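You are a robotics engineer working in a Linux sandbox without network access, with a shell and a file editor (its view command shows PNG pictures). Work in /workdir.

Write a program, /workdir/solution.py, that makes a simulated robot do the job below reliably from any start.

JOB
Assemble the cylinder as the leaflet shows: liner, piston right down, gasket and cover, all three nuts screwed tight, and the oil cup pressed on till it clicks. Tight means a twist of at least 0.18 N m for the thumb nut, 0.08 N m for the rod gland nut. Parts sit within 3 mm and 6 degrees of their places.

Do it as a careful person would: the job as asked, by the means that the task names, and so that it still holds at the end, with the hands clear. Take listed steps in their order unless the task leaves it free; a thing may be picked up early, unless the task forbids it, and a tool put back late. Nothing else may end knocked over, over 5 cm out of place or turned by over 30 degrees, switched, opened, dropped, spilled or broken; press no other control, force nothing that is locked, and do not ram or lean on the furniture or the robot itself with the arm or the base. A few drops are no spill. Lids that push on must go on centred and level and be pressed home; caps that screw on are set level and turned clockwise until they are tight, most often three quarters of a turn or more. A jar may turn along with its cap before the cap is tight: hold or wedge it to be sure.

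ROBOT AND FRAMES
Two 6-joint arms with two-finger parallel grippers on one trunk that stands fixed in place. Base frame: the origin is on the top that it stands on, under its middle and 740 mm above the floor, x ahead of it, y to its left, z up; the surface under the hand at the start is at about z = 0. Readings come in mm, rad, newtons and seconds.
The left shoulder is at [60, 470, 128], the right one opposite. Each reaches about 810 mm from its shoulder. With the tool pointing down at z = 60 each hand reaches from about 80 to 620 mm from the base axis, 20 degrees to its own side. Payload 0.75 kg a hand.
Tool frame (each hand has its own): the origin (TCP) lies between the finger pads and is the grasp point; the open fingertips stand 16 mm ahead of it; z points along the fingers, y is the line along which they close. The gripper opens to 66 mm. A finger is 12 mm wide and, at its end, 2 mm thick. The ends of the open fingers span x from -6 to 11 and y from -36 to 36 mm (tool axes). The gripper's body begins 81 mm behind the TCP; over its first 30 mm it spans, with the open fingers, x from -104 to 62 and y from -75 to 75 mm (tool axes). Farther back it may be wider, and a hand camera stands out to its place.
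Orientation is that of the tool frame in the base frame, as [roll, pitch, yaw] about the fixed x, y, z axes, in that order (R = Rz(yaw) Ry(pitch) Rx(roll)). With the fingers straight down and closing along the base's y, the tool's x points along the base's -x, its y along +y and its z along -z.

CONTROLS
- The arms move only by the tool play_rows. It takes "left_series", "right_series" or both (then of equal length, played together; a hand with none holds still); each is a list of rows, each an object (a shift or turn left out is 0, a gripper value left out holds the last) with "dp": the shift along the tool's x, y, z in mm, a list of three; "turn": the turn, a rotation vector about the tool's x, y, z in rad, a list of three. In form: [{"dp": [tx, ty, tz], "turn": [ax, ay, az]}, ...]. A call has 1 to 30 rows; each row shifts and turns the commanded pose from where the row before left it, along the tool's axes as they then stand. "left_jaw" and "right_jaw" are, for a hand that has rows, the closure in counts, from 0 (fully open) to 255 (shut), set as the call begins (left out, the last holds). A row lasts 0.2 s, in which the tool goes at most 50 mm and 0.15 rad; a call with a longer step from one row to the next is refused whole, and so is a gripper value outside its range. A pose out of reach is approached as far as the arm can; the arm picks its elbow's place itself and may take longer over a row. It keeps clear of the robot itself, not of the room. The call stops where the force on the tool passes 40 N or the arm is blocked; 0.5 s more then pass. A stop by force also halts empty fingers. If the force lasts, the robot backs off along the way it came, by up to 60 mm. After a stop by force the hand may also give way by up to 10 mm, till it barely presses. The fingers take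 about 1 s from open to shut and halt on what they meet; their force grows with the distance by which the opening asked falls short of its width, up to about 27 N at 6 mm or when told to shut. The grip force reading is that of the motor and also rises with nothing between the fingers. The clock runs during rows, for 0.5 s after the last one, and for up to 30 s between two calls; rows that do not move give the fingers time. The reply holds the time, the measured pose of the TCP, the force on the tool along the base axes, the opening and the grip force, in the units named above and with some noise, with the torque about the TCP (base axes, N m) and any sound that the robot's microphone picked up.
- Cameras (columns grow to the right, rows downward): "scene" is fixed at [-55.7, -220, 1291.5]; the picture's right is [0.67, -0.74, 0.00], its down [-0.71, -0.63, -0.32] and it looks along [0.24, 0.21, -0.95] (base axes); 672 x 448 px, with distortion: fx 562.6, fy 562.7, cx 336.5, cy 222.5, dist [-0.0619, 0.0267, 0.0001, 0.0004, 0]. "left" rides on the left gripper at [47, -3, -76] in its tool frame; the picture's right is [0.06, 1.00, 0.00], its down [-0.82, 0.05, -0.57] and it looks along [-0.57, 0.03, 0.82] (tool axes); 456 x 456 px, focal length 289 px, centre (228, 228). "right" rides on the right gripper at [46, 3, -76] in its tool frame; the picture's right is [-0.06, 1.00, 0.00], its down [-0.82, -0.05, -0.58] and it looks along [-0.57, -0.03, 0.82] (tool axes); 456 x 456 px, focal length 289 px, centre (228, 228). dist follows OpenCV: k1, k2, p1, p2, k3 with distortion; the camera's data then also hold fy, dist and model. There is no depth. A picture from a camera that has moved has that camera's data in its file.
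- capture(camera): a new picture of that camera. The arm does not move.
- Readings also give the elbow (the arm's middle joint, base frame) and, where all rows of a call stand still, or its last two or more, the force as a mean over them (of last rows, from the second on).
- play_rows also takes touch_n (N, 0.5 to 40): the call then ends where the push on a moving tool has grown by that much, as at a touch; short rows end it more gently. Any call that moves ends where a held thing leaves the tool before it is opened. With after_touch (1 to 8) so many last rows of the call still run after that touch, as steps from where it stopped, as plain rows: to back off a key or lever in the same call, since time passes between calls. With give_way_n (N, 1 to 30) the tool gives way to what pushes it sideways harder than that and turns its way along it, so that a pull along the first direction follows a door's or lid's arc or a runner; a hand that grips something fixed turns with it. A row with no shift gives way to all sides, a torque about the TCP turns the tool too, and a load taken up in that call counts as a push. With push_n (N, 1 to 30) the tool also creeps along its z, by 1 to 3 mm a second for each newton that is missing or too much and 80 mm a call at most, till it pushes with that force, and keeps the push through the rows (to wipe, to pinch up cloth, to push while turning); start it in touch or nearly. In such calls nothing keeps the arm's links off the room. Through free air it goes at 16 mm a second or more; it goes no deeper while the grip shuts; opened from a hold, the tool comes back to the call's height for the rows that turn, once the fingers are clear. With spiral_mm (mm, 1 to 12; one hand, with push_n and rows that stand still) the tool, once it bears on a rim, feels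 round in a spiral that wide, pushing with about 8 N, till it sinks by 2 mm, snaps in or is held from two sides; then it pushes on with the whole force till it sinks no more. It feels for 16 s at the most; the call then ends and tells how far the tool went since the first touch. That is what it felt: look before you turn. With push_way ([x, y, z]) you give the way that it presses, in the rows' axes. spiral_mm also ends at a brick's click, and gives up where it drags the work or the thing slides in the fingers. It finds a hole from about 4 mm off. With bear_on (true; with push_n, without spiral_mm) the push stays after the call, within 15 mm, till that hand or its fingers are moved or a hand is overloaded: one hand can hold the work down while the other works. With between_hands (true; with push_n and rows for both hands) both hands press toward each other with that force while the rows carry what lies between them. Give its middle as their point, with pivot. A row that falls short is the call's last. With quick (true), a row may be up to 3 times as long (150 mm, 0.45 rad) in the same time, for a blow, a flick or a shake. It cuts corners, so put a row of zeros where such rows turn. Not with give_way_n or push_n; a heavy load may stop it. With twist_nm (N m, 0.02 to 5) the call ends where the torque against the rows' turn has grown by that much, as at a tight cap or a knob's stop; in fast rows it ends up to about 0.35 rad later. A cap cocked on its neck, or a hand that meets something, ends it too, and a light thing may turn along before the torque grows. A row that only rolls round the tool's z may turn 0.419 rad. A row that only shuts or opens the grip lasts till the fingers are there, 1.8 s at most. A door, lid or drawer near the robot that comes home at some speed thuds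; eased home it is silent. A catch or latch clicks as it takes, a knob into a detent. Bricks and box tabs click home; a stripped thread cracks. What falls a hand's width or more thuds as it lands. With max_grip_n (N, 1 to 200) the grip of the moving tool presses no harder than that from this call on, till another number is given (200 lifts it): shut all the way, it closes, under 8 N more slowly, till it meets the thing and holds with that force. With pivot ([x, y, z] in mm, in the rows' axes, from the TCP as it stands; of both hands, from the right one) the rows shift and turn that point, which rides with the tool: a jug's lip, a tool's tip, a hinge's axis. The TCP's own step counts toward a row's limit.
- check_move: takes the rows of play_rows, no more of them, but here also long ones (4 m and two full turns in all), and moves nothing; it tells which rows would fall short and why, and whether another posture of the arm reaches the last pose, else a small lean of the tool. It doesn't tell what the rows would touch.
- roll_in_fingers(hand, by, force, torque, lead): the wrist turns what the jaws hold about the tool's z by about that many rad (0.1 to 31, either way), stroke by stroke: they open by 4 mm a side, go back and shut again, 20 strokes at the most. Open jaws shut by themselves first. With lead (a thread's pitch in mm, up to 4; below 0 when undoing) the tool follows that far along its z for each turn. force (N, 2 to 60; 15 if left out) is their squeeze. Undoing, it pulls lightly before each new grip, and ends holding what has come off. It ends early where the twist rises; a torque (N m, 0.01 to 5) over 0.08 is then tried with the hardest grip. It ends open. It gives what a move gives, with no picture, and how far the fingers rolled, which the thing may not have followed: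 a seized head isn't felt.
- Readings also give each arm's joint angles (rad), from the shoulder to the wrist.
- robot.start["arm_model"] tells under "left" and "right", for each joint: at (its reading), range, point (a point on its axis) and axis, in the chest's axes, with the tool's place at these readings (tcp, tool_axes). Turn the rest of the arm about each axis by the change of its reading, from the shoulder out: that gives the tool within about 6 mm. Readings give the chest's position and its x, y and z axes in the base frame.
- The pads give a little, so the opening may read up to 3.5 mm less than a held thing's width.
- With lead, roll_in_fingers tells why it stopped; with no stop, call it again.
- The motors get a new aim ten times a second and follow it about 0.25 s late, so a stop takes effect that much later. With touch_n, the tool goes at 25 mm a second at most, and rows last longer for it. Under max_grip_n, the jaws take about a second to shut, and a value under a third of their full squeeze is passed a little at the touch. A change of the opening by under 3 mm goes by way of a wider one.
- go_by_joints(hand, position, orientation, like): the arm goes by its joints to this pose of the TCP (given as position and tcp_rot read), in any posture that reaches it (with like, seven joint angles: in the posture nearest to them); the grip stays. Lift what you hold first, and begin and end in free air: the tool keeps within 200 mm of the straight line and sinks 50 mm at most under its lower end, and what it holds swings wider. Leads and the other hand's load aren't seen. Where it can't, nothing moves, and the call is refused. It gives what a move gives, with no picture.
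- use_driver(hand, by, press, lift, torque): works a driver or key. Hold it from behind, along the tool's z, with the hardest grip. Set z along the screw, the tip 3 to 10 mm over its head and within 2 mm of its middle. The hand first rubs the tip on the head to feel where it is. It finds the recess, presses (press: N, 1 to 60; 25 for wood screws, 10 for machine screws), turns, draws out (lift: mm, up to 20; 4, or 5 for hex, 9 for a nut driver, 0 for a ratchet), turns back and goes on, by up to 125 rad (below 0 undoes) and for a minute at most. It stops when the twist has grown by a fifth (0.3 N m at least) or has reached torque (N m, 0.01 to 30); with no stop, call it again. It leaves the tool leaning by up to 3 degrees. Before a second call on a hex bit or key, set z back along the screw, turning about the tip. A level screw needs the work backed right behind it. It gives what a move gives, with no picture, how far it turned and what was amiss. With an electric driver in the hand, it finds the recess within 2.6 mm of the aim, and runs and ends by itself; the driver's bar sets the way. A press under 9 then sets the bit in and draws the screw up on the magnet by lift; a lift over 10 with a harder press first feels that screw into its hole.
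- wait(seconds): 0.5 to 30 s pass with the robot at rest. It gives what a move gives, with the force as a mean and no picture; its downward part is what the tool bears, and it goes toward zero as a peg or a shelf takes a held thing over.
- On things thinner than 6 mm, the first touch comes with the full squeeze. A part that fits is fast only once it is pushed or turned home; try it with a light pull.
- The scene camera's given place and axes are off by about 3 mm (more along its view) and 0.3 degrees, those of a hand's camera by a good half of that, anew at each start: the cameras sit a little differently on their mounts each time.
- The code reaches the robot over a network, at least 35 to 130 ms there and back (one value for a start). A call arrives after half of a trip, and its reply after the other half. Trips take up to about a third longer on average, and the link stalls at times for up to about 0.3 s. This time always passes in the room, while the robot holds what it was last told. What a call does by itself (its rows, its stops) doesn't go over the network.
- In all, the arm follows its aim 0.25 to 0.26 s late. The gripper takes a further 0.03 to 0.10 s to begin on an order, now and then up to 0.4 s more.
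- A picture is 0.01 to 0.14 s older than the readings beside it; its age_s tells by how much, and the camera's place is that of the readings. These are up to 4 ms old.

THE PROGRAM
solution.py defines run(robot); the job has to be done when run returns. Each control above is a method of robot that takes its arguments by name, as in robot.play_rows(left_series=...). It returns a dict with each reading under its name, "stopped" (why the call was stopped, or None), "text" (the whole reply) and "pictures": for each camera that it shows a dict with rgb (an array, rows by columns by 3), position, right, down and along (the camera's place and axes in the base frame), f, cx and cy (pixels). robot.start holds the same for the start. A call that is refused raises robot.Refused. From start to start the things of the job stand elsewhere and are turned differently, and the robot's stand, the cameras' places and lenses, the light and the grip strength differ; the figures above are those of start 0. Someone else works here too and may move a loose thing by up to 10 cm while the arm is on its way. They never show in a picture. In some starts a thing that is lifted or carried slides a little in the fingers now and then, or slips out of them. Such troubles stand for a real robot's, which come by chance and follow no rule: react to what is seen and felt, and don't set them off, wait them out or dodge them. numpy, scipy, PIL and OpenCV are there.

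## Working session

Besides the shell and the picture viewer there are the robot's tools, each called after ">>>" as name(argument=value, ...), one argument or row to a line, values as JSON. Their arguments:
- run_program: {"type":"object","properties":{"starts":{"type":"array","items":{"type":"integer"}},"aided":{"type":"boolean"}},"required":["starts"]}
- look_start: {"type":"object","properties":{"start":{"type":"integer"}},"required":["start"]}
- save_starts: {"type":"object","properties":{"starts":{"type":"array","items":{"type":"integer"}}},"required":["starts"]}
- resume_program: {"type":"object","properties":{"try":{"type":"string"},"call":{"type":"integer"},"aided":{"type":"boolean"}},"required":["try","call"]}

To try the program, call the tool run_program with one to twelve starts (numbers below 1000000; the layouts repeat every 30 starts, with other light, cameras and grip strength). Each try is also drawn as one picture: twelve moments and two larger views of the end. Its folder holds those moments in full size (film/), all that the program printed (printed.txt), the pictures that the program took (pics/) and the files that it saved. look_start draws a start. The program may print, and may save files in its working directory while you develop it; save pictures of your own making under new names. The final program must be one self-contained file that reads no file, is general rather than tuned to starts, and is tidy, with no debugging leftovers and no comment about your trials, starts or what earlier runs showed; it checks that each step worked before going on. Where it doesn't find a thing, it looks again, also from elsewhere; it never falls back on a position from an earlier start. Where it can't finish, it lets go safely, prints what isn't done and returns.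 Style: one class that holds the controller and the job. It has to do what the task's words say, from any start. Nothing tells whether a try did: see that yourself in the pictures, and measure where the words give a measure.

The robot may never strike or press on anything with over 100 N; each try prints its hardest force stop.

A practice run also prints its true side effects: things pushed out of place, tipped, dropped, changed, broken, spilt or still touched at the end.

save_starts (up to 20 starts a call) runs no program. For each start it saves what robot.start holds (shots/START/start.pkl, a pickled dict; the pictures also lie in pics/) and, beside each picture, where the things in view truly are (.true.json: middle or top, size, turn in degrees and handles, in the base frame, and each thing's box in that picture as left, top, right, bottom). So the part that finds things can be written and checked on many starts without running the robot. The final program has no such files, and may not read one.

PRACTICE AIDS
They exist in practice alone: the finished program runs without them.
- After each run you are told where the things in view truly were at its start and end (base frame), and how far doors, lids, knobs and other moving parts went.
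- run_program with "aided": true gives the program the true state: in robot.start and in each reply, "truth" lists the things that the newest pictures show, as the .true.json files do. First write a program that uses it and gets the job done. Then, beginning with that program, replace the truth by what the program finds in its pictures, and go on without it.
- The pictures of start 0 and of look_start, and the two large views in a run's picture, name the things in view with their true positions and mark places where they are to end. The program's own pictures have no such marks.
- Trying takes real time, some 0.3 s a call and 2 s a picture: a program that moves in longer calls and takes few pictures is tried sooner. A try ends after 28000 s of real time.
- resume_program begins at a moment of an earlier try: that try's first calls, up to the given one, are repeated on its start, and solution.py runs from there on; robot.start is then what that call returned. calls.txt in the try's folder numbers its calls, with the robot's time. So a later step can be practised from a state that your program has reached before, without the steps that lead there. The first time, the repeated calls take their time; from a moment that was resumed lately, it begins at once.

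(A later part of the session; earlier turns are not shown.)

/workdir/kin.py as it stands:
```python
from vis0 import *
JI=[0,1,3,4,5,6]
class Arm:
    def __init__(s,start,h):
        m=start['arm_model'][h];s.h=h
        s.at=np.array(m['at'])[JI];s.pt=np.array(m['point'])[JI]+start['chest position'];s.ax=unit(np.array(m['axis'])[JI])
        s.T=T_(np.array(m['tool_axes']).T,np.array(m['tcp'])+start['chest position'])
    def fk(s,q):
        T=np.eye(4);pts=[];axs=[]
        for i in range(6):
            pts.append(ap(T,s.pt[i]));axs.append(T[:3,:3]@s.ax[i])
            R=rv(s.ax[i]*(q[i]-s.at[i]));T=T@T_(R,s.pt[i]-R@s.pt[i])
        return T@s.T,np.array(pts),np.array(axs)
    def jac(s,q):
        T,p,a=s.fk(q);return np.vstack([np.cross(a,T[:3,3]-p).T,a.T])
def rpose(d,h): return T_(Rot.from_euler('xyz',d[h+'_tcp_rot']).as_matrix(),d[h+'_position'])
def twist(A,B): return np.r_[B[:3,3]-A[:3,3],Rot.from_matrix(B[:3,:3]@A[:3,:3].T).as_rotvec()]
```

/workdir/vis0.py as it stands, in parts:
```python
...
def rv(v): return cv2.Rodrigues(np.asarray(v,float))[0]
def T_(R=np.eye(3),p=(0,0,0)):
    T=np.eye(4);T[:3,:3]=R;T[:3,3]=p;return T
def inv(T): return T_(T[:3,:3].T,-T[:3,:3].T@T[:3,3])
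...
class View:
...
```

View /workdir/v/m.png

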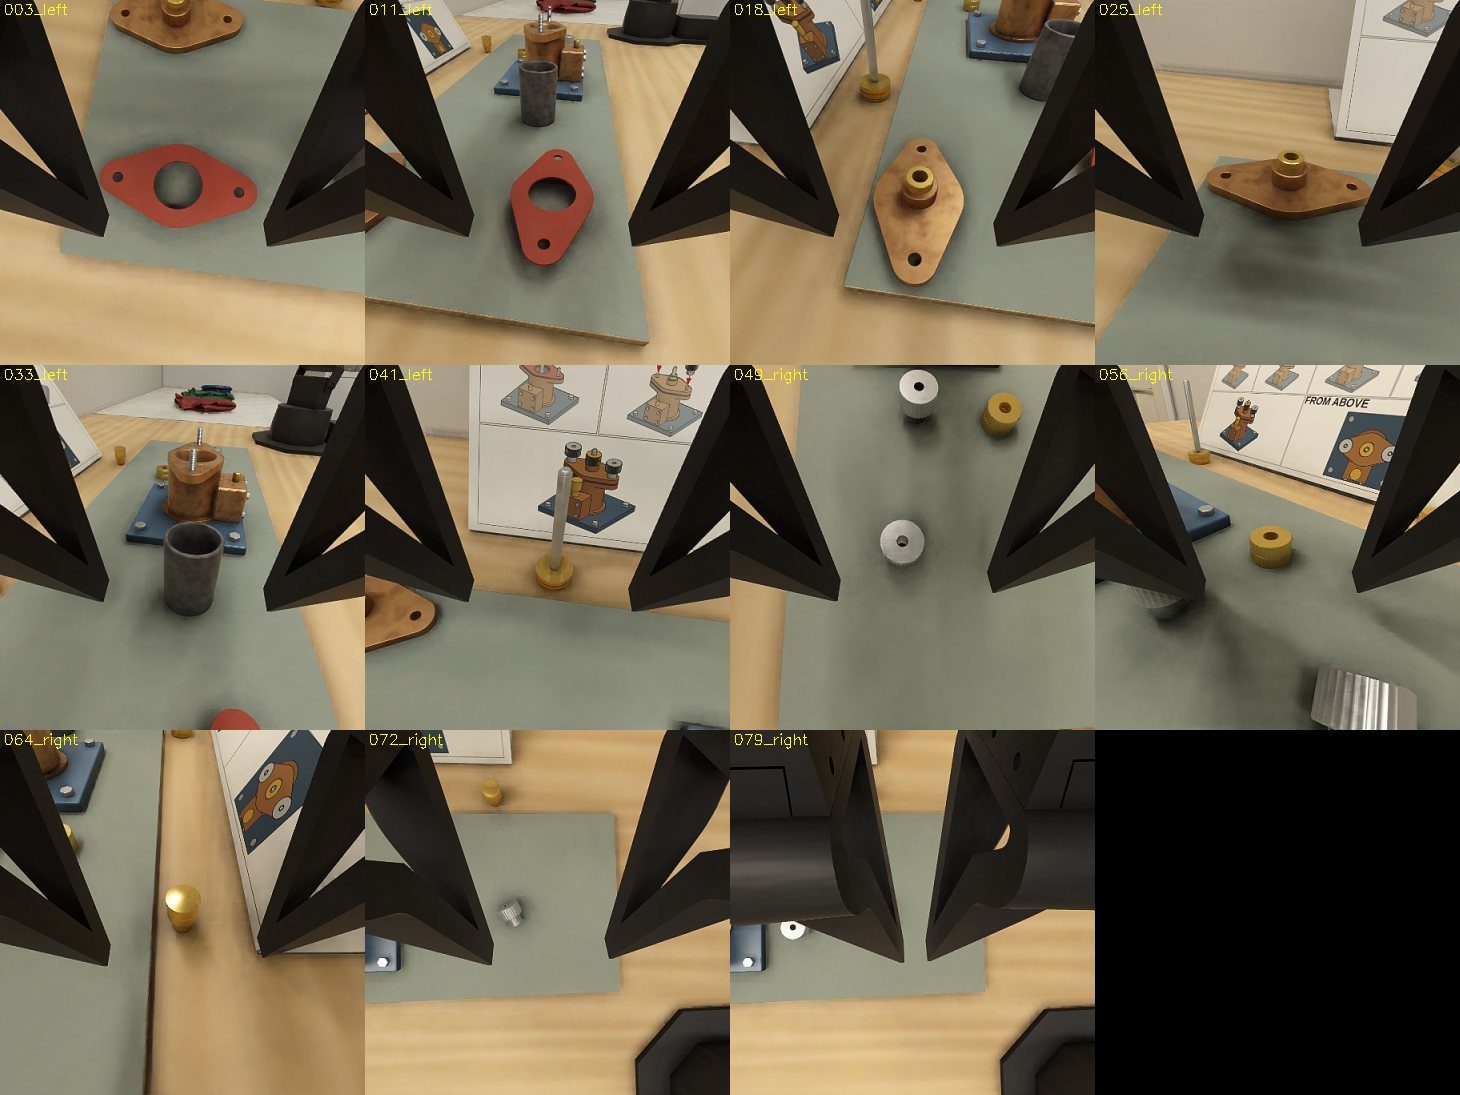

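```bash
cd /workdir && cat > k2.py <<'EOF'
from kin import *
import pickle
np.set_printoptions(precision=4,suppress=True,linewidth=170)
log=pickle.load(open('runs/006_start0/log.pkl','rb'));st=log[0][1]
def Ry(a): return rv([0,a,0])
def Rz(a): return rv([0,0,a])
for h,sg in(('left',-1),('right',1)):
    m=st['arm_model'][h];p=np.array(m['point']);S=p[1]+st['chest position']
    L=[np.linalg.norm(p[3]-p[1]),np.linalg.norm(p[5]-p[3]),np.linalg.norm(m['tcp']-p[5])]
    bend=np.arctan2(np.linalg.norm((p[3]-p[1])[:2]),p[3,2])-m['at'][1];print(S,L,bend)
    E=[]
    for e in log:
        if e[0]=='go' and e[1]==h:
            q=np.array(e[4][h+'_joint angles'])[JI];A=Rz(sg*q[0]);B=A@Ry(q[1]+q[2]);R=B@Rz(sg*q[3])@Ry(q[4])@Rz(sg*q[5])
            P=S+L[0]*(A@Ry(q[1]+bend))[:,2]+L[1]*B[:,2]+L[2]*R[:,2]
            E.append(twist(T_(R,P),rpose(e[4],h)));last=e[4]
    E=np.array(E);print(E.mean(0),E.std(0))
M=[]
for e in log:
    if e[0]=='go': last=e[4]
    if e[0]=='cap' and e[1]=='left':
        pic=e[3]['pictures']['left'];v=View(pic);M.append(twist(np.eye(4),inv(rpose(last,'left'))@v.T0))
print({k:v for k,v in pic.items() if k!='rgb'});M=np.array(M);print(M.mean(0),M.std(0))
print({k:v for k,v in last.items() if k!='truth'})
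EOF
python3 k2.py
```

```text
[ 59.9 469.8 128.1] [np.float64(305.8697271715526), np.float64(300.0106331448937), np.float64(199.72766458355235)] 0.19592236258925963
[ 0.1567  0.1482 -0.0612 -0.0004 -0.0001  0.0007] [0.3087 0.2984 0.4215 0.0011 0.0015 0.001 ]
[  59.9 -470.2  128.1] [np.float64(305.9056390457685), np.float64(299.99688331714384), np.float64(199.82252125323615)] 0.19594602989345644
[ 0.1296  0.1742  0.0157  0.0005 -0.0002 -0.0007] [0.2564 0.2638 0.2941 0.0012 0.0011 0.0011]
{'position': array([420.2, 259.5, 280.2]), 'right': array([0.995 , 0.1003, 0.0048]), 'down': array([ 0.0764, -0.7874,  0.6117]), 'along': array([ 0.0652, -0.6083, -0.7911]), 'f': 288.9, 'cx': 228.0, 'cy': 228.0, 'age_s': 0.122}
[ 47.0808  -3.0079 -76.2506  -0.4893  -0.4621   1.46  ] [0.3659 0.5794 0.2923 0.0009 0.0017 0.0009]
{'stopped': None, 'text': "time: 177.6\nleft_position: [608.8, 374.0, 228.3]\nleft_tcp_rot: [-3.065, 0.227, 2.417]\nleft_force: [-1.0, 0.2, -0.4]\nleft_moment: [0.01, 0.0, 0.0]\nleft_finger_gap: 66.1\nleft_gripper_force: 0.1\nleft_joint angles: [0.105, 0.803, 0.0, 0.325, 0.202, 1.868, -0.555]\nleft_elbow: [314.5, 446.5, 294.5]\nright_position: [239.8, -185.2, 263.9]\nright_tcp_rot: [3.116, 0.079, -3.062]\nright_force: [-2.8, -5.0, -6.2]\nright_moment: [0.18, -0.24, 0.01]\nright_finger_gap: 66.0\nright_gripper_force: 0.0\nright_joint angles: [1.037, -0.113, 0.0, 1.585, -0.047, 1.606, 0.951]\nright_elbow: [73.9, -449.3, 432.2]\nright joints allow a turn about the tool's z of: [2.094, -4.014]\nchest position: [-0.1, -0.2, 128.1]\nchest axes: [[1.0, 0.0, 0.0], [0.0, 1.0, 0.0], [0.0, 0.0, 1.0]]", 'time': 177.6, 'left_position': [608.8, 374.0, 228.3], 'left_tcp_rot': [-3.065, 0.227, 2.417], 'left_force': [-1.0, 0.2, -0.4], 'left_moment': [0.01, 0.0, 0.0], 'left_finger_gap':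 66.1, 'left_gripper_force': 0.1, 'left_joint angles': [0.105, 0.803, 0.0, 0.325, 0.202, 1.868, -0.555], 'left_elbow': [314.5, 446.5, 294.5], 'right_position': [239.8, -185.2, 263.9], 'right_tcp_rot': [3.116, 0.079, -3.062], 'right_force': [-2.8, -5.0, -6.2], 'right_moment': [0.18, -0.24, 0.01], 'right_finger_gap': 66.0, 'right_gripper_force': 0.0, 'right_joint angles': [1.037, -0.113, 0.0, 1.585, -0.047, 1.606, 0.951], 'right_elbow': [73.9, -449.3, 432.2], "right joints allow a turn about the tool's z of": [2.094, -4.014], 'chest position': [-0.1, -0.2, 128.1], 'chest axes': [[1.0, 0.0, 0.0], [0.0, 1.0, 0.0], [0.0, 0.0, 1.0]]}
```

```bash
mkdir -p /workdir/src && cd /workdir && cat > src/a_geometry.py <<'EOF'
"""Assembles the model engine cylinder: liner, piston, gasket, cover, three nuts and oil cup.

Every thing is found by fitting its outline to the edges in the pictures. The casting and its
board serve as a gauge, against which each arm's readings are corrected as the work goes on.
Lengths are in mm, angles in rad; a pose is a 4 x 4 matrix, a twist is a shift and a turn.
"""
import itertools
from types import SimpleNamespace as Record

import cv2
import numpy as np
from scipy.spatial import ConvexHull
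from scipy.spatial.transform import Rotation

X, Y, Z = np.eye(3)
DEG = np.pi / 180


# ---------------------------------------------------------------------------- poses

def unit(v):
    v = np.asarray(v, float)
    return v / np.maximum(np.linalg.norm(v, axis=-1, keepdims=True), 1e-12)


def shift(by):
    by = np.asarray(by, float)
    pose = np.tile(np.eye(4), by.shape[:-1] + (1, 1))
    pose[..., :3, 3] = by
    return pose


def turn(vector):
    vector = np.asarray(vector, float)
    pose = shift(np.zeros_like(vector))
    matrices = Rotation.from_rotvec(vector.reshape(-1, 3)).as_matrix()
    pose[..., :3, :3] = matrices.reshape(vector.shape + (3,))
    return pose


def about(axis, angle):
    return turn(np.multiply.outer(angle, axis))


def along(axis, length):
    return shift(np.multiply.outer(length, axis))


def inverse(pose):
    return np.linalg.inv(pose)


def carry(pose, points):
    """The points (n x 3), given in the pose's frame, in the outer frame."""
    return np.asarray(points, float) @ np.swapaxes(pose[..., :3, :3], -1, -2) + pose[..., None, :3, 3]


def twist(start, end):
    """The shift and the turn, both in the outer frame's axes, that lead from start to end."""
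    relative = end[..., :3, :3] @ np.swapaxes(start[..., :3, :3], -1, -2)
    vector = Rotation.from_matrix(relative.reshape(-1, 3, 3)).as_rotvec()
    return np.concatenate([end[..., :3, 3] - start[..., :3, 3], vector.reshape(relative.shape[:-1])], -1)


def twisted(pose, by):
    moved = turn(by[..., 3:]) @ pose
    moved[..., :3, 3] = pose[:3, 3] + by[..., :3]
    return moved


def swing(start, end):
    """The shortest turn that takes one direction into another."""
    axis = np.cross(start, end)
    if np.linalg.norm(axis) < 1e-9:
        axis = np.cross(start, X if abs(start[0]) < 0.9 else Y)
    return about(unit(axis), np.arccos(np.clip(np.dot(start, end), -1, 1)))


def tilt(pose):
    return np.arccos(np.clip(pose[..., 2, 2], -1, 1))


def stiffness(spreads, pose=np.eye(4)):
    """The information matrix of a twist with these spreads along and about the pose's axes."""
    axes = np.kron(np.eye(2), pose[:3, :3])
    return axes @ np.diag(np.asarray(spreads, float) ** -2) @ axes.T


DOWN = about(Y, np.pi)


EOF
cat > src/b_shapes.py <<'EOF'
# ---------------------------------------------------------------------------- shapes
# A shape has edge points (place, tangent and the normal of the face that must be in view), round
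# flanks whose outline depends on the eye, and convex solids (planes) that hide and obstruct.

def piece(edges=(), flanks=(), corners=None):
    solids = [] if corners is None else [np.unique(ConvexHull(corners).equations.round(5), axis=0)]
    return Record(edges=list(edges), flanks=list(flanks), solids=solids,
                  corners=[] if corners is None else [np.asarray(corners, float)])


def shape(*pieces):
    corners = np.vstack([c for p in pieces for c in p.corners])
    return Record(edges=np.vstack([e for p in pieces for e in p.edges] or [np.zeros((0, 9))]),
                  flanks=[f for p in pieces for f in p.flanks],
                  solids=[s for p in pieces for s in p.solids],
                  corners=corners, low=corners.min(0), high=corners.max(0))


def edge(points, tangents, normal=(0, 0, 0)):
    return np.hstack(np.broadcast_arrays(points, unit(tangents), np.asarray(normal, float)))


def line(start, end, count, normal=(0, 0, 0)):
    return edge(np.linspace(start, end, count + 2)[1:-1], np.subtract(end, start), normal)


def arc(radius, z, angles, at=(0, 0), normal=(0, 0, 0)):
    out = np.c_[np.cos(angles), np.sin(angles), 0 * angles]
    return edge(radius * out + [*at, z], np.cross(Z, out), normal)


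def ring(radius, z, at=(0, 0), normal=(0, 0, 0)):
    count = int(np.clip(2.2 * radius, 8, 36))
    return arc(radius, z, np.arange(count) * 2 * np.pi / count, at, normal)


def hole(radius, z, at=(0, 0), facing=1):
    return piece([ring(radius, z, at, facing * Z)])


def cone(r0, z0, r1, z1, at=(0, 0), rims=(True, True), flank=None):
    ends = ((r0, z0), (r1, z1))
    count = int((z1 - z0) / 3.5) if flank is None else flank
    corners = np.vstack([arc(r, z, np.arange(16) * np.pi / 8, at)[:, :3] for r, z in ends])
    return piece([ring(r, z, at) for (r, z), shown in zip(ends, rims) if shown],
                 [(r0, z0, r1, z1, np.array(at, float), count)] if count else [], corners)


def box(x0, x1, y0, y1, z0, z1, pitch=8, uprights=0, rims=(True, True)):
    plan = [(x0, y0), (x1, y0), (x1, y1), (x0, y1)]
    edges = [line((*a, z), (*b, z), int(np.linalg.norm(np.subtract(a, b)) / pitch))
             for a, b in zip(plan, plan[1:] + plan[:1]) for z, shown in zip((z0, z1), rims) if shown]
    edges += [line((*a, z0), (*a, z1), uprights) for a in plan if uprights]
    return piece(edges, corners=[(*a, z) for a in plan for z in (z0, z1)])


def lozenge(z0, z1, rims=(True, True), waist=28.0, ear=12.0, span=40.0):
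    """The outline that flange, gasket and cover share, long along y."""
    side = np.arcsin((waist - ear) / span)
    levels = []
    for z in (z0, z1):
        half = [arc(waist, z, np.linspace(-side, side, 6)),
                arc(ear, z, np.linspace(side, np.pi - side, 7), (0, span))]
        half += [line(half[0][-1, :3] * [s, 1, 1], half[1][0, :3] * [s, 1, 1], 7) for s in (1, -1)]
        half = np.vstack(half)
        levels.append(np.vstack([half, half * np.tile([-1, -1, 1], 3)]))
    return piece([level for level, shown in zip(levels, rims) if shown], corners=np.vstack(levels)[:, :3])


STUDS = ((0, 40), (0, -40))
NIPPLE = (-42.8, 0)
BOARD_TOP = 9.0
BOARD = shape(box(-95, 125, -320.2, 320.2, -BOARD_TOP, 0, pitch=11, rims=(False, True)))
PEDESTAL = shape(box(-60, -20, 205, 285, 0, 12, rims=(False, False)))
CASTING = shape(
    box(-57.7, 57.7, -61.6, 61.6, 0, 9.9, pitch=7),
    *[cone(4.95, 9.9, 4.95, 14.9, (x, y), (False, True), 0) for x in (-46, 46) for y in (-50, 50)],
    cone(33, 9.9, 33, 14, flank=0),
    cone(26.8, 14, 26.8, 62.5, rims=(False, False), flank=8),
    lozenge(62.5, 70.1), hole(20.55, 70.1),
    *[cone(2.65, 70.1, 2.65, 87.2, at) for at in STUDS],
    box(-53.2, -15, -21.3, 21.3, 9.9, 47.3, pitch=6, uprights=4),
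    cone(3.4, 47.3, 3.4, 56.9, NIPPLE))
POST = shape(cone(48, 0, 48, 25, rims=(False, False), flank=0),
             cone(28, 0, 28, 700, rims=(False, False), flank=0))

LINER = shape(cone(18.85, 0, 18.85, 55.5), hole(16.4, 55.5), hole(16.4, 0, facing=-1))
PISTON = shape(cone(14.9, 0, 14.9, 14.2), cone(4, 14.2, 4, 97, rims=(True, False)),
               cone(4, 97, 3, 99.5, rims=(False, True)))
GASKET = shape(lozenge(0, 2), *[hole(r, z, at, facing) for z, facing in ((0, -1), (2, 1))
                                for r, at in ((16, (0, 0)), (3.4, STUDS[0]), (3.4, STUDS[1]))])
COVER = shape(lozenge(0, 6.7), cone(10.8, 6.7, 10.8, 17.05), cone(7.75, 17.05, 7.75, 24.8), hole(4.3, 24.8),
              *[hole(3.35, z, at, facing) for at in STUDS for z, facing in ((0, -1), (6.7, 1))])
THUMB_NUT = shape(cone(7.9, 0, 7.9, 12.2, rims=(True, False)), cone(12.7, 12.2, 12.7, 25, flank=5),
                  hole(3.2, 25), hole(3.2, 0, facing=-1))
GLAND_NUT = shape(cone(12.1, 0, 12.1, 14.9, flank=5), hole(4.3, 14.9), hole(8.2, 0, facing=-1))
OIL_CUP = shape(cone(6.8, 0, 6.8, 8.8, rims=(True, False), flank=4),
                cone(6.8, 8.8, 9.4, 12.6, rims=(False, True), flank=2),
                cone(9.4, 12.6, 9.4, 26, rims=(False, False), flank=5),
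                cone(9.96, 26, 9.96, 28.8, rims=(False, True)),
                cone(9.96, 28.8, 3, 31, rims=(False, False)))

# Sections of a finger: depth along the tool's z, its extent in x, and its thickness.
FINGER = np.array([(16, -2.5, 7.4, 1.7), (-20, -14.2, 15.4, 15.7), (-40, -20.7, 21.8, 20.2),
                   (-62, -28, 22, 24)])
FINGERTIP = FINGER[0, 0]
FULL_GAP = 66.0


def finger_edges(gap):
    """The fingers' edges that their own camera sees against the scene."""
    lines = [((-2.5, 0, 16), (-20.7, 5, -40), 30), ((-2.5, 0, 16), (7.4, 0, 16), 8),
             ((7.4, 1.66, 16), (15.4, 15.7, -20), 24)]
    edges = [line((a[0], s * (gap / 2 + a[1]), a[2]), (b[0], s * (gap / 2 + b[1]), b[2]), count)
             for s in (1, -1) for a, b, count in lines]
    return shape(Record(edges=edges, flanks=[], solids=[], corners=[e[:, :3] for e in edges]))


def finger_blocks(gap):
    """The corners of the convex blocks that the fingers and their slides fill."""
    blade = [(x, y, z) for z, far, near, thick in FINGER for x in (far, near) for y in (0, thick)]
    slide = [(x, y, z) for x in (-28, 22.5) for y in (10, 150) for z in (-62, -37)]
    return [(np.array(block) + Y * gap / 2) * [1, s, 1] for block in (blade, slide) for s in (1, -1)]


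def hand_spheres(gap):
    """Spheres (x, y, z, radius) in the tool frame that cover fingers, gripper and cameras."""
    spheres = []
    for z in (16, 11, 5, -2, -10, -20, -32, -46):
        far, near, thick = (np.interp(-z, -FINGER[:, 0], FINGER[:, k]) for k in (1, 2, 3))
        spheres += [(x, s * (gap / 2 + y), z, 0) for s in (1, -1) for y in (0, thick)
                    for x in np.linspace(far, near, 3 if z > 0 else 4)]
    spheres += [(0, s * (gap / 2 + 14), -64, 24) for s in (1, -1)]
    spheres += [(x, y, -99, 19) for x in (-14, 14) for y in (-58, -29, 0, 29, 58)]
    spheres += [(x, y, -101, 21) for x in (-86, -54) for y in (-10, 10)]
    spheres += [(48, 0, -88, 19), (-60, 0, -135, 35), (0, 0, -135, 45), (0, 0, -170, 42), (0, 0, -205, 45)]
    return np.array(spheres, float)


def depth_outside(form, pose, points):
    """How far the points lie outside the shape; a lower bound, and below 0 inside."""
    local = carry(inverse(pose), points)
    distance = np.maximum(form.low - local, local - form.high).max(1)
    near = distance < 60
    distance[near] = np.maximum(distance[near], np.min(
        [(local[near] @ s[:, :3].T + s[:, 3]).max(1) for s in form.solids], axis=0))
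    return distance


def hidden(form, points, eye):
    """Which of the points the shape hides from the eye, all in the shape's frame."""
    result = np.zeros(len(points), bool)
    for solid in form.solids:
        room = -0.3 - solid[:, 3] - points @ solid[:, :3].T
        rate = (eye - points) @ solid[:, :3].T
        meets = room / np.where(rate == 0, 1e-12, rate)
        result |= (np.where(rate < 0, meets, 0).max(1).clip(0) < np.where(rate >= 0, meets, 1).min(1).clip(None, 1))
    return result


def outline(form, eye):
    """The points and tangents of the shape's edges that show from the eye."""
    edges = [form.edges]
    for r0, z0, r1, z1, at, count in form.flanks:
        toward, slope = eye[:2] - at, (r1 - r0) / (z1 - z0)
        cosine = (r0 + slope * (eye[2] - z0)) / max(np.hypot(*toward), 1e-6)
        if abs(cosine) < 1:
            for angle in np.arctan2(toward[1], toward[0]) + np.arccos(cosine) * np.array([1, -1]):
                out = np.array([np.cos(angle), np.sin(angle)])
                edges.append(line((*(at + r0 * out), z0), (*(at + r1 * out), z1), count))
    edges = np.vstack(edges)
    edges = edges[((eye - edges[:, :3]) * edges[:, 6:]).sum(1) >= 0]
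    edges = edges[~hidden(form, edges[:, :3], eye)]
    return edges[:, :3], edges[:, 3:6]


EOF
cat > src/c_vision.py <<'EOF'
# ---------------------------------------------------------------------------- pictures

def make_view(picture):
    pose = shift(picture["position"])
    u, _, v = np.linalg.svd(np.c_[picture["right"], picture["down"], picture["along"]])
    pose[:3, :3] = u @ v
    distorted = picture.get("dist") is not None
    tones = np.sqrt(picture["rgb"].astype(np.float32) + 10) * 16
    return Record(rgb=picture["rgb"], image=cv2.GaussianBlur(tones, (0, 0), 0.7), pose=pose, focal=picture["f"],
                  centre=np.array([picture["cx"], picture["cy"]]) - (0 if distorted else 0.5),
                  dist=picture["dist"][:2] if distorted else (0, 0),
                  free=np.ones(tones.shape[:2], bool), blockers=[])


def pixels(view, points):
    """Where points in the camera's frame show in the picture."""
    flat = points[..., :2] / np.maximum(points[..., 2:], 1e-3)
    square = np.minimum((flat * flat).sum(-1, keepdims=True), 1)
    return flat * (1 + view.dist[0] * square + view.dist[1] * square ** 2) * view.focal + view.centre


def project(view, points):
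    return pixels(view, carry(inverse(view.pose), points))


def is_free(view, spots, border=1):
    height, width = view.free.shape
    inside = ((spots > border) & (spots < [width - 1 - border, height - 1 - border])).all(-1)
    index = np.where(inside[..., None], spots, 0).round().astype(int)
    return inside & view.free[index[..., 1], index[..., 0]]


def visible_edges(view, form, pose, blockers=()):
    """The outline points that can show: their places, pixels and normals in the picture."""
    eye = view.pose[:3, 3]
    points, tangents = outline(form, carry(inverse(pose), [eye])[0])
    local = inverse(view.pose) @ pose
    seen = carry(local, points)
    spots = pixels(view, seen)
    ahead = unit(pixels(view, carry(local, points + 0.05 * tangents)) - spots)
    points = carry(pose, points)
    shown = (seen[:, 2] > 15) & is_free(view, spots, 3)
    for other, where in [*view.blockers, *blockers]:
        into = inverse(where)
        shown[shown] = ~hidden(other, carry(into, points[shown]), carry(into, [eye])[0])
    return points[shown], spots[shown], ahead[shown, ::-1] * [1, -1]


def edge_candidates(view, spots, normals, reach):
    """The offsets and strengths of the four strongest edges along each normal."""
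    steps = np.arange(-reach - 1, reach + 1.01, 0.5)
    grid = spots[:, None] + steps[:, None] * normals[:, None]
    aside = (normals[:, ::-1] * [1, -1])[:, None]
    tones = sum(cv2.remap(view.image, (grid + k * aside).astype(np.float32), None, cv2.INTER_LINEAR,
                          borderMode=cv2.BORDER_REPLICATE) for k in (-1.5, 0, 1.5))
    slope = np.linalg.norm(tones[:, 4:] - tones[:, :-4], axis=2) / 6 * is_free(view, grid[:, 2:-2])
    before, here, after = slope[:, :-2], slope[:, 1:-1], slope[:, 2:]
    strength = np.where((here > before) & (here >= after) & (before > 0) & (after > 0), here, 0)
    offset = steps[3:-3] + 0.25 * np.clip((before - after) / np.minimum(before - 2 * here + after, -1e-6), -2, 2)
    best = np.argsort(-strength, 1)[:, :4]
    return np.take_along_axis(offset, best, 1), np.take_along_axis(strength, best, 1)


def associate(offsets, strengths, expected, spread):
    """Each point's likely edge offset, and how much it is trusted (0 to 1)."""
    weights = strengths ** 2 / (strengths ** 2 + 36) * np.sqrt(strengths / 6)
    weights = weights * np.exp(-0.5 * ((offsets - expected[:, None]) / spread) ** 2)
    total = weights.sum(1)
    return (weights * offsets).sum(1) / (total + 1e-9), total / (total + 0.15)


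def fit(views, forms, pose, prior, reaches=(5, 3, 2.5), blockers=(), anchor=None):
    """Moves the shapes, which share a pose, onto the pictures' edges; the prior ties it to the anchor."""
    anchor = pose if anchor is None else anchor
    for reach in reaches:
        rows = []
        for view, form in itertools.product(views, forms):
            points, spots, normals = visible_edges(view, form, pose, [
                *blockers, *((other, pose) for other in forms if other is not form)])
            if len(points):
                seen = carry(inverse(view.pose), points)
                pull = view.focal / seen[:, 2:] * np.c_[normals, -(normals * seen[:, :2]).sum(1) / seen[:, 2]]
                pull = pull @ view.pose[:3, :3].T
                rows.append(np.hstack([pull, np.cross(points - pose[:3, 3], pull),
                                       *edge_candidates(view, spots, normals, reach)]))
        if sum(map(len, rows)) < 8:
            return Record(pose=pose, score=0.0, count=0, information=np.zeros((6, 6)))
        rates, offsets, strengths = np.split(np.vstack(rows), [6, 10], 1)
        step, back = np.zeros(6), prior @ twist(pose, anchor)
        for spread in np.geomspace(reach / 1.5, max(reach / 6, 0.7), 6):
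            target, trust = associate(offsets, strengths, rates @ step, spread)
            weighted = rates.T * trust / max(spread, 1) ** 2
            step = np.linalg.solve(weighted @ rates + prior, weighted @ target + back)
        pose = twisted(pose, step)
    trust = associate(offsets, strengths, rates @ step, 0.7)[1]
    return Record(pose=pose, score=trust.mean(), count=len(trust), information=rates.T * trust @ rates)


def edge_maps(view, blur=1.0):
    """For eight directions of the normal, how well each pixel looks like such an edge."""
    smooth = cv2.GaussianBlur(view.image, (0, 0), 1.0)
    dx, dy = cv2.Sobel(smooth, -1, 1, 0) / 8, cv2.Sobel(smooth, -1, 0, 1) / 8
    size = np.sqrt((dx ** 2 + dy ** 2).sum(2))
    maps = []
    for angle in np.arange(8) * np.pi / 8:
        across = np.linalg.norm(dx * np.cos(angle) + dy * np.sin(angle), axis=2)
        value = np.where(view.free, (across / (size + 1.5)) ** 4 * size / (size + 3), 0.15)
        maps.append(cv2.GaussianBlur(value.astype(np.float32), (0, 0), blur))
    return np.array(maps)


def direction_bins(normals):
    return np.round(np.arctan2(normals[..., 1], normals[..., 0]) * 8 / np.pi).astype(int) % 8


def slide_search(view, form, pose, reach):
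    """The pose, swung about the camera, at which the outline best covers the picture's edges."""
    _, spots, normals = visible_edges(view, form, pose)
    if len(spots) < 8:
        return pose
    maps = np.pad(edge_maps(view), ((0, 0), (reach, reach), (reach, reach)), constant_values=0.15)
    size = 2 * reach + 1
    scores = sum(maps[k, v:v + size, u:u + size]
                 for (u, v), k in zip(spots.round().astype(int), direction_bins(normals)))
    by = np.array(np.unravel_index(scores.argmax(), scores.shape))[::-1] - reach
    start, end = (unit([*(spots.mean(0) + d - view.centre) / view.focal, 1]) for d in (0, by))
    return view.pose @ swing(start, end) @ inverse(view.pose) @ pose


EOF
cat > src/d_kinematics.py <<'EOF'
# ---------------------------------------------------------------------------- arm kinematics

JOINTS = [0, 1, 3, 4, 5, 6]
DEAD_BAND = np.array([0.15, 0.45, 0.35, 0.2, 0.22, 0.22]) * DEG
# What sets the true tool off from the read one: joint offsets, sag of shoulder and elbow, two link
# lengths, shift and lean of the arm's foot, shift and turn of the hand. These are their spreads.
ERROR_SPREADS = np.r_[[3 * DEG] * 6, [0.7 * DEG] * 2, 2, 2, 7, 7, 3, [0.3 * DEG] * 2, [1.2] * 3, [0.3 * DEG] * 3]


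def forward(arm, joints, lengths=None):
    """The tool's pose and the elbow's place at these joint readings."""
    upper, fore = arm.lengths[:2] if lengths is None else np.moveaxis(lengths, -1, 0)
    waist, shoulder, elbow, roll, pitch, spin = np.moveaxis(joints * arm.senses, -1, 0)
    at_elbow = shift(arm.shoulder) @ about(Z, waist) @ about(Y, shoulder + arm.bend) @ along(Z, upper)
    at_wrist = at_elbow @ about(Y, elbow - arm.bend) @ along(Z, fore) @ about(Z, roll)
    return at_wrist @ about(Y, pitch) @ about(Z, spin) @ along(Z, arm.lengths[2]), at_elbow[..., :3, 3]


def backward(arm, pose):
    """The joint readings for a read pose; the arm is stretched toward one out of its reach."""
    upper, fore, hand = arm.lengths
    wrist = pose[..., :3, 3] - hand * pose[..., :3, 2] - arm.shoulder
    span = np.linalg.norm(wrist, axis=-1)
    fold = np.arccos(np.clip((span ** 2 - upper ** 2 - fore ** 2) / (2 * upper * fore), -1, 1))
    waist = np.arctan2(wrist[..., 1], wrist[..., 0])
    lean = np.arccos(wrist[..., 2] / span) - np.arctan2(fore * np.sin(fold), upper + fore * np.cos(fold))
    rest = about(Y, -lean - fold) @ about(Z, -waist) @ pose
    return arm.senses * np.stack([
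        waist, lean - arm.bend, fold + arm.bend, np.arctan2(rest[..., 1, 2], rest[..., 0, 2]),
        tilt(rest), np.arctan2(rest[..., 2, 1], -rest[..., 2, 0])], -1)


def true_pose(arm, joints, errors=None):
    """Where the tool truly is at these joint readings."""
    errors = arm.errors if errors is None else errors
    stretch = (arm.lengths[0] * np.sin(joints[..., 1] + arm.bend)
               + arm.lengths[1] * np.sin(joints[..., 1] + joints[..., 2])) / 500 - 1
    bent = joints + errors[..., :6]
    bent[..., 1:3] += errors[..., 6:8] * stretch[..., None]
    tool = forward(arm, bent, arm.lengths[:2] + errors[..., 8:10])[0]
    foot = shift(arm.shoulder + errors[..., 10:13]) @ turn(errors[..., 13:15] @ [X, Y]) @ shift(-arm.shoulder)
    return foot @ tool @ shift(errors[..., 15:18]) @ turn(errors[..., 18:21])


def solve(arm, pose):
    """The joint readings at which the tool truly has this pose."""
    joints = backward(arm, pose) - arm.errors[:6]
    for _ in range(4):
        ideal = forward(arm, joints + arm.errors[:6])[0]
        joints = backward(arm, pose @ inverse(true_pose(arm, joints)) @ ideal) - arm.errors[:6]
    return joints


def leeway(arm, joints):
    """The angle left to the nearest joint limit, stretched elbow or straight wrist."""
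    fold = joints[..., 2] - arm.bend + min(arm.errors[2], 0)
    limits = np.minimum(joints - arm.ranges[:, 0], arm.ranges[:, 1] - joints).min(-1)
    return np.minimum(limits - 0.08, np.minimum(fold - 0.27, joints[..., 4] - 0.3))


def calibrate(arm, rig):
    """Fits the arm's errors to its sightings of the rig, most closely to those in the latest posture."""
    joints = np.array([s.joints for s in arm.sightings])
    seen = np.array([s.seen for s in arm.sightings])
    apart = np.linalg.norm((joints - joints[-1]) * [3, 3, 2, 1, 1, 0.5], axis=1)
    age = np.arange(len(joints))[::-1]
    slack = 0.04 + 0.3 * np.tanh(apart) + 0.1 * np.tanh(age / 3)
    whiten = np.array([np.linalg.inv(np.linalg.cholesky(s.scatter + np.diag([k ** 2] * 3 + [(k / 200) ** 2] * 3)))
                       for s, k in zip(arm.sightings, slack)])
    probes = np.vstack([np.zeros(len(ERROR_SPREADS)), np.diag(ERROR_SPREADS) * 1e-3])
    for round_ in range(5):
        misses = twist(rig, true_pose(arm, joints, (arm.errors + probes)[:, None]) @ arm.mount @ seen)
        misses = np.einsum("nij,knj->kni", whiten, misses)
        trust = 1 / np.sqrt(1 + (misses[0] ** 2).sum(1) / 25 * (round_ > 1))
        misses = (misses * trust[:, None]).reshape(len(probes), -1)
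        rates = (misses[1:] - misses[0]) / 1e-3
        normal = rates @ rates.T + np.eye(len(rates))
        arm.errors = arm.errors - ERROR_SPREADS * np.linalg.solve(
            normal, rates @ misses[0] + arm.errors / ERROR_SPREADS)
    arm.doubts = (np.linalg.cholesky(np.linalg.inv(normal)) * ERROR_SPREADS[:, None]).T


EOF
python3 - <<'EOF'
import glob
src=''.join(open(f).read() for f in sorted(glob.glob('/workdir/src/[a-d]_*.py')))
import time;t=time.time();exec(src);print(time.time()-t,[len(s) for s in CASTING.solids],len(CASTING.edges),len(hand_spheres(66)))
EOF
```

```text
1.6597371101379395 [6, 18, 18, 18, 18, 18, 18, 28, 18, 18, 6, 18] 504 137
```

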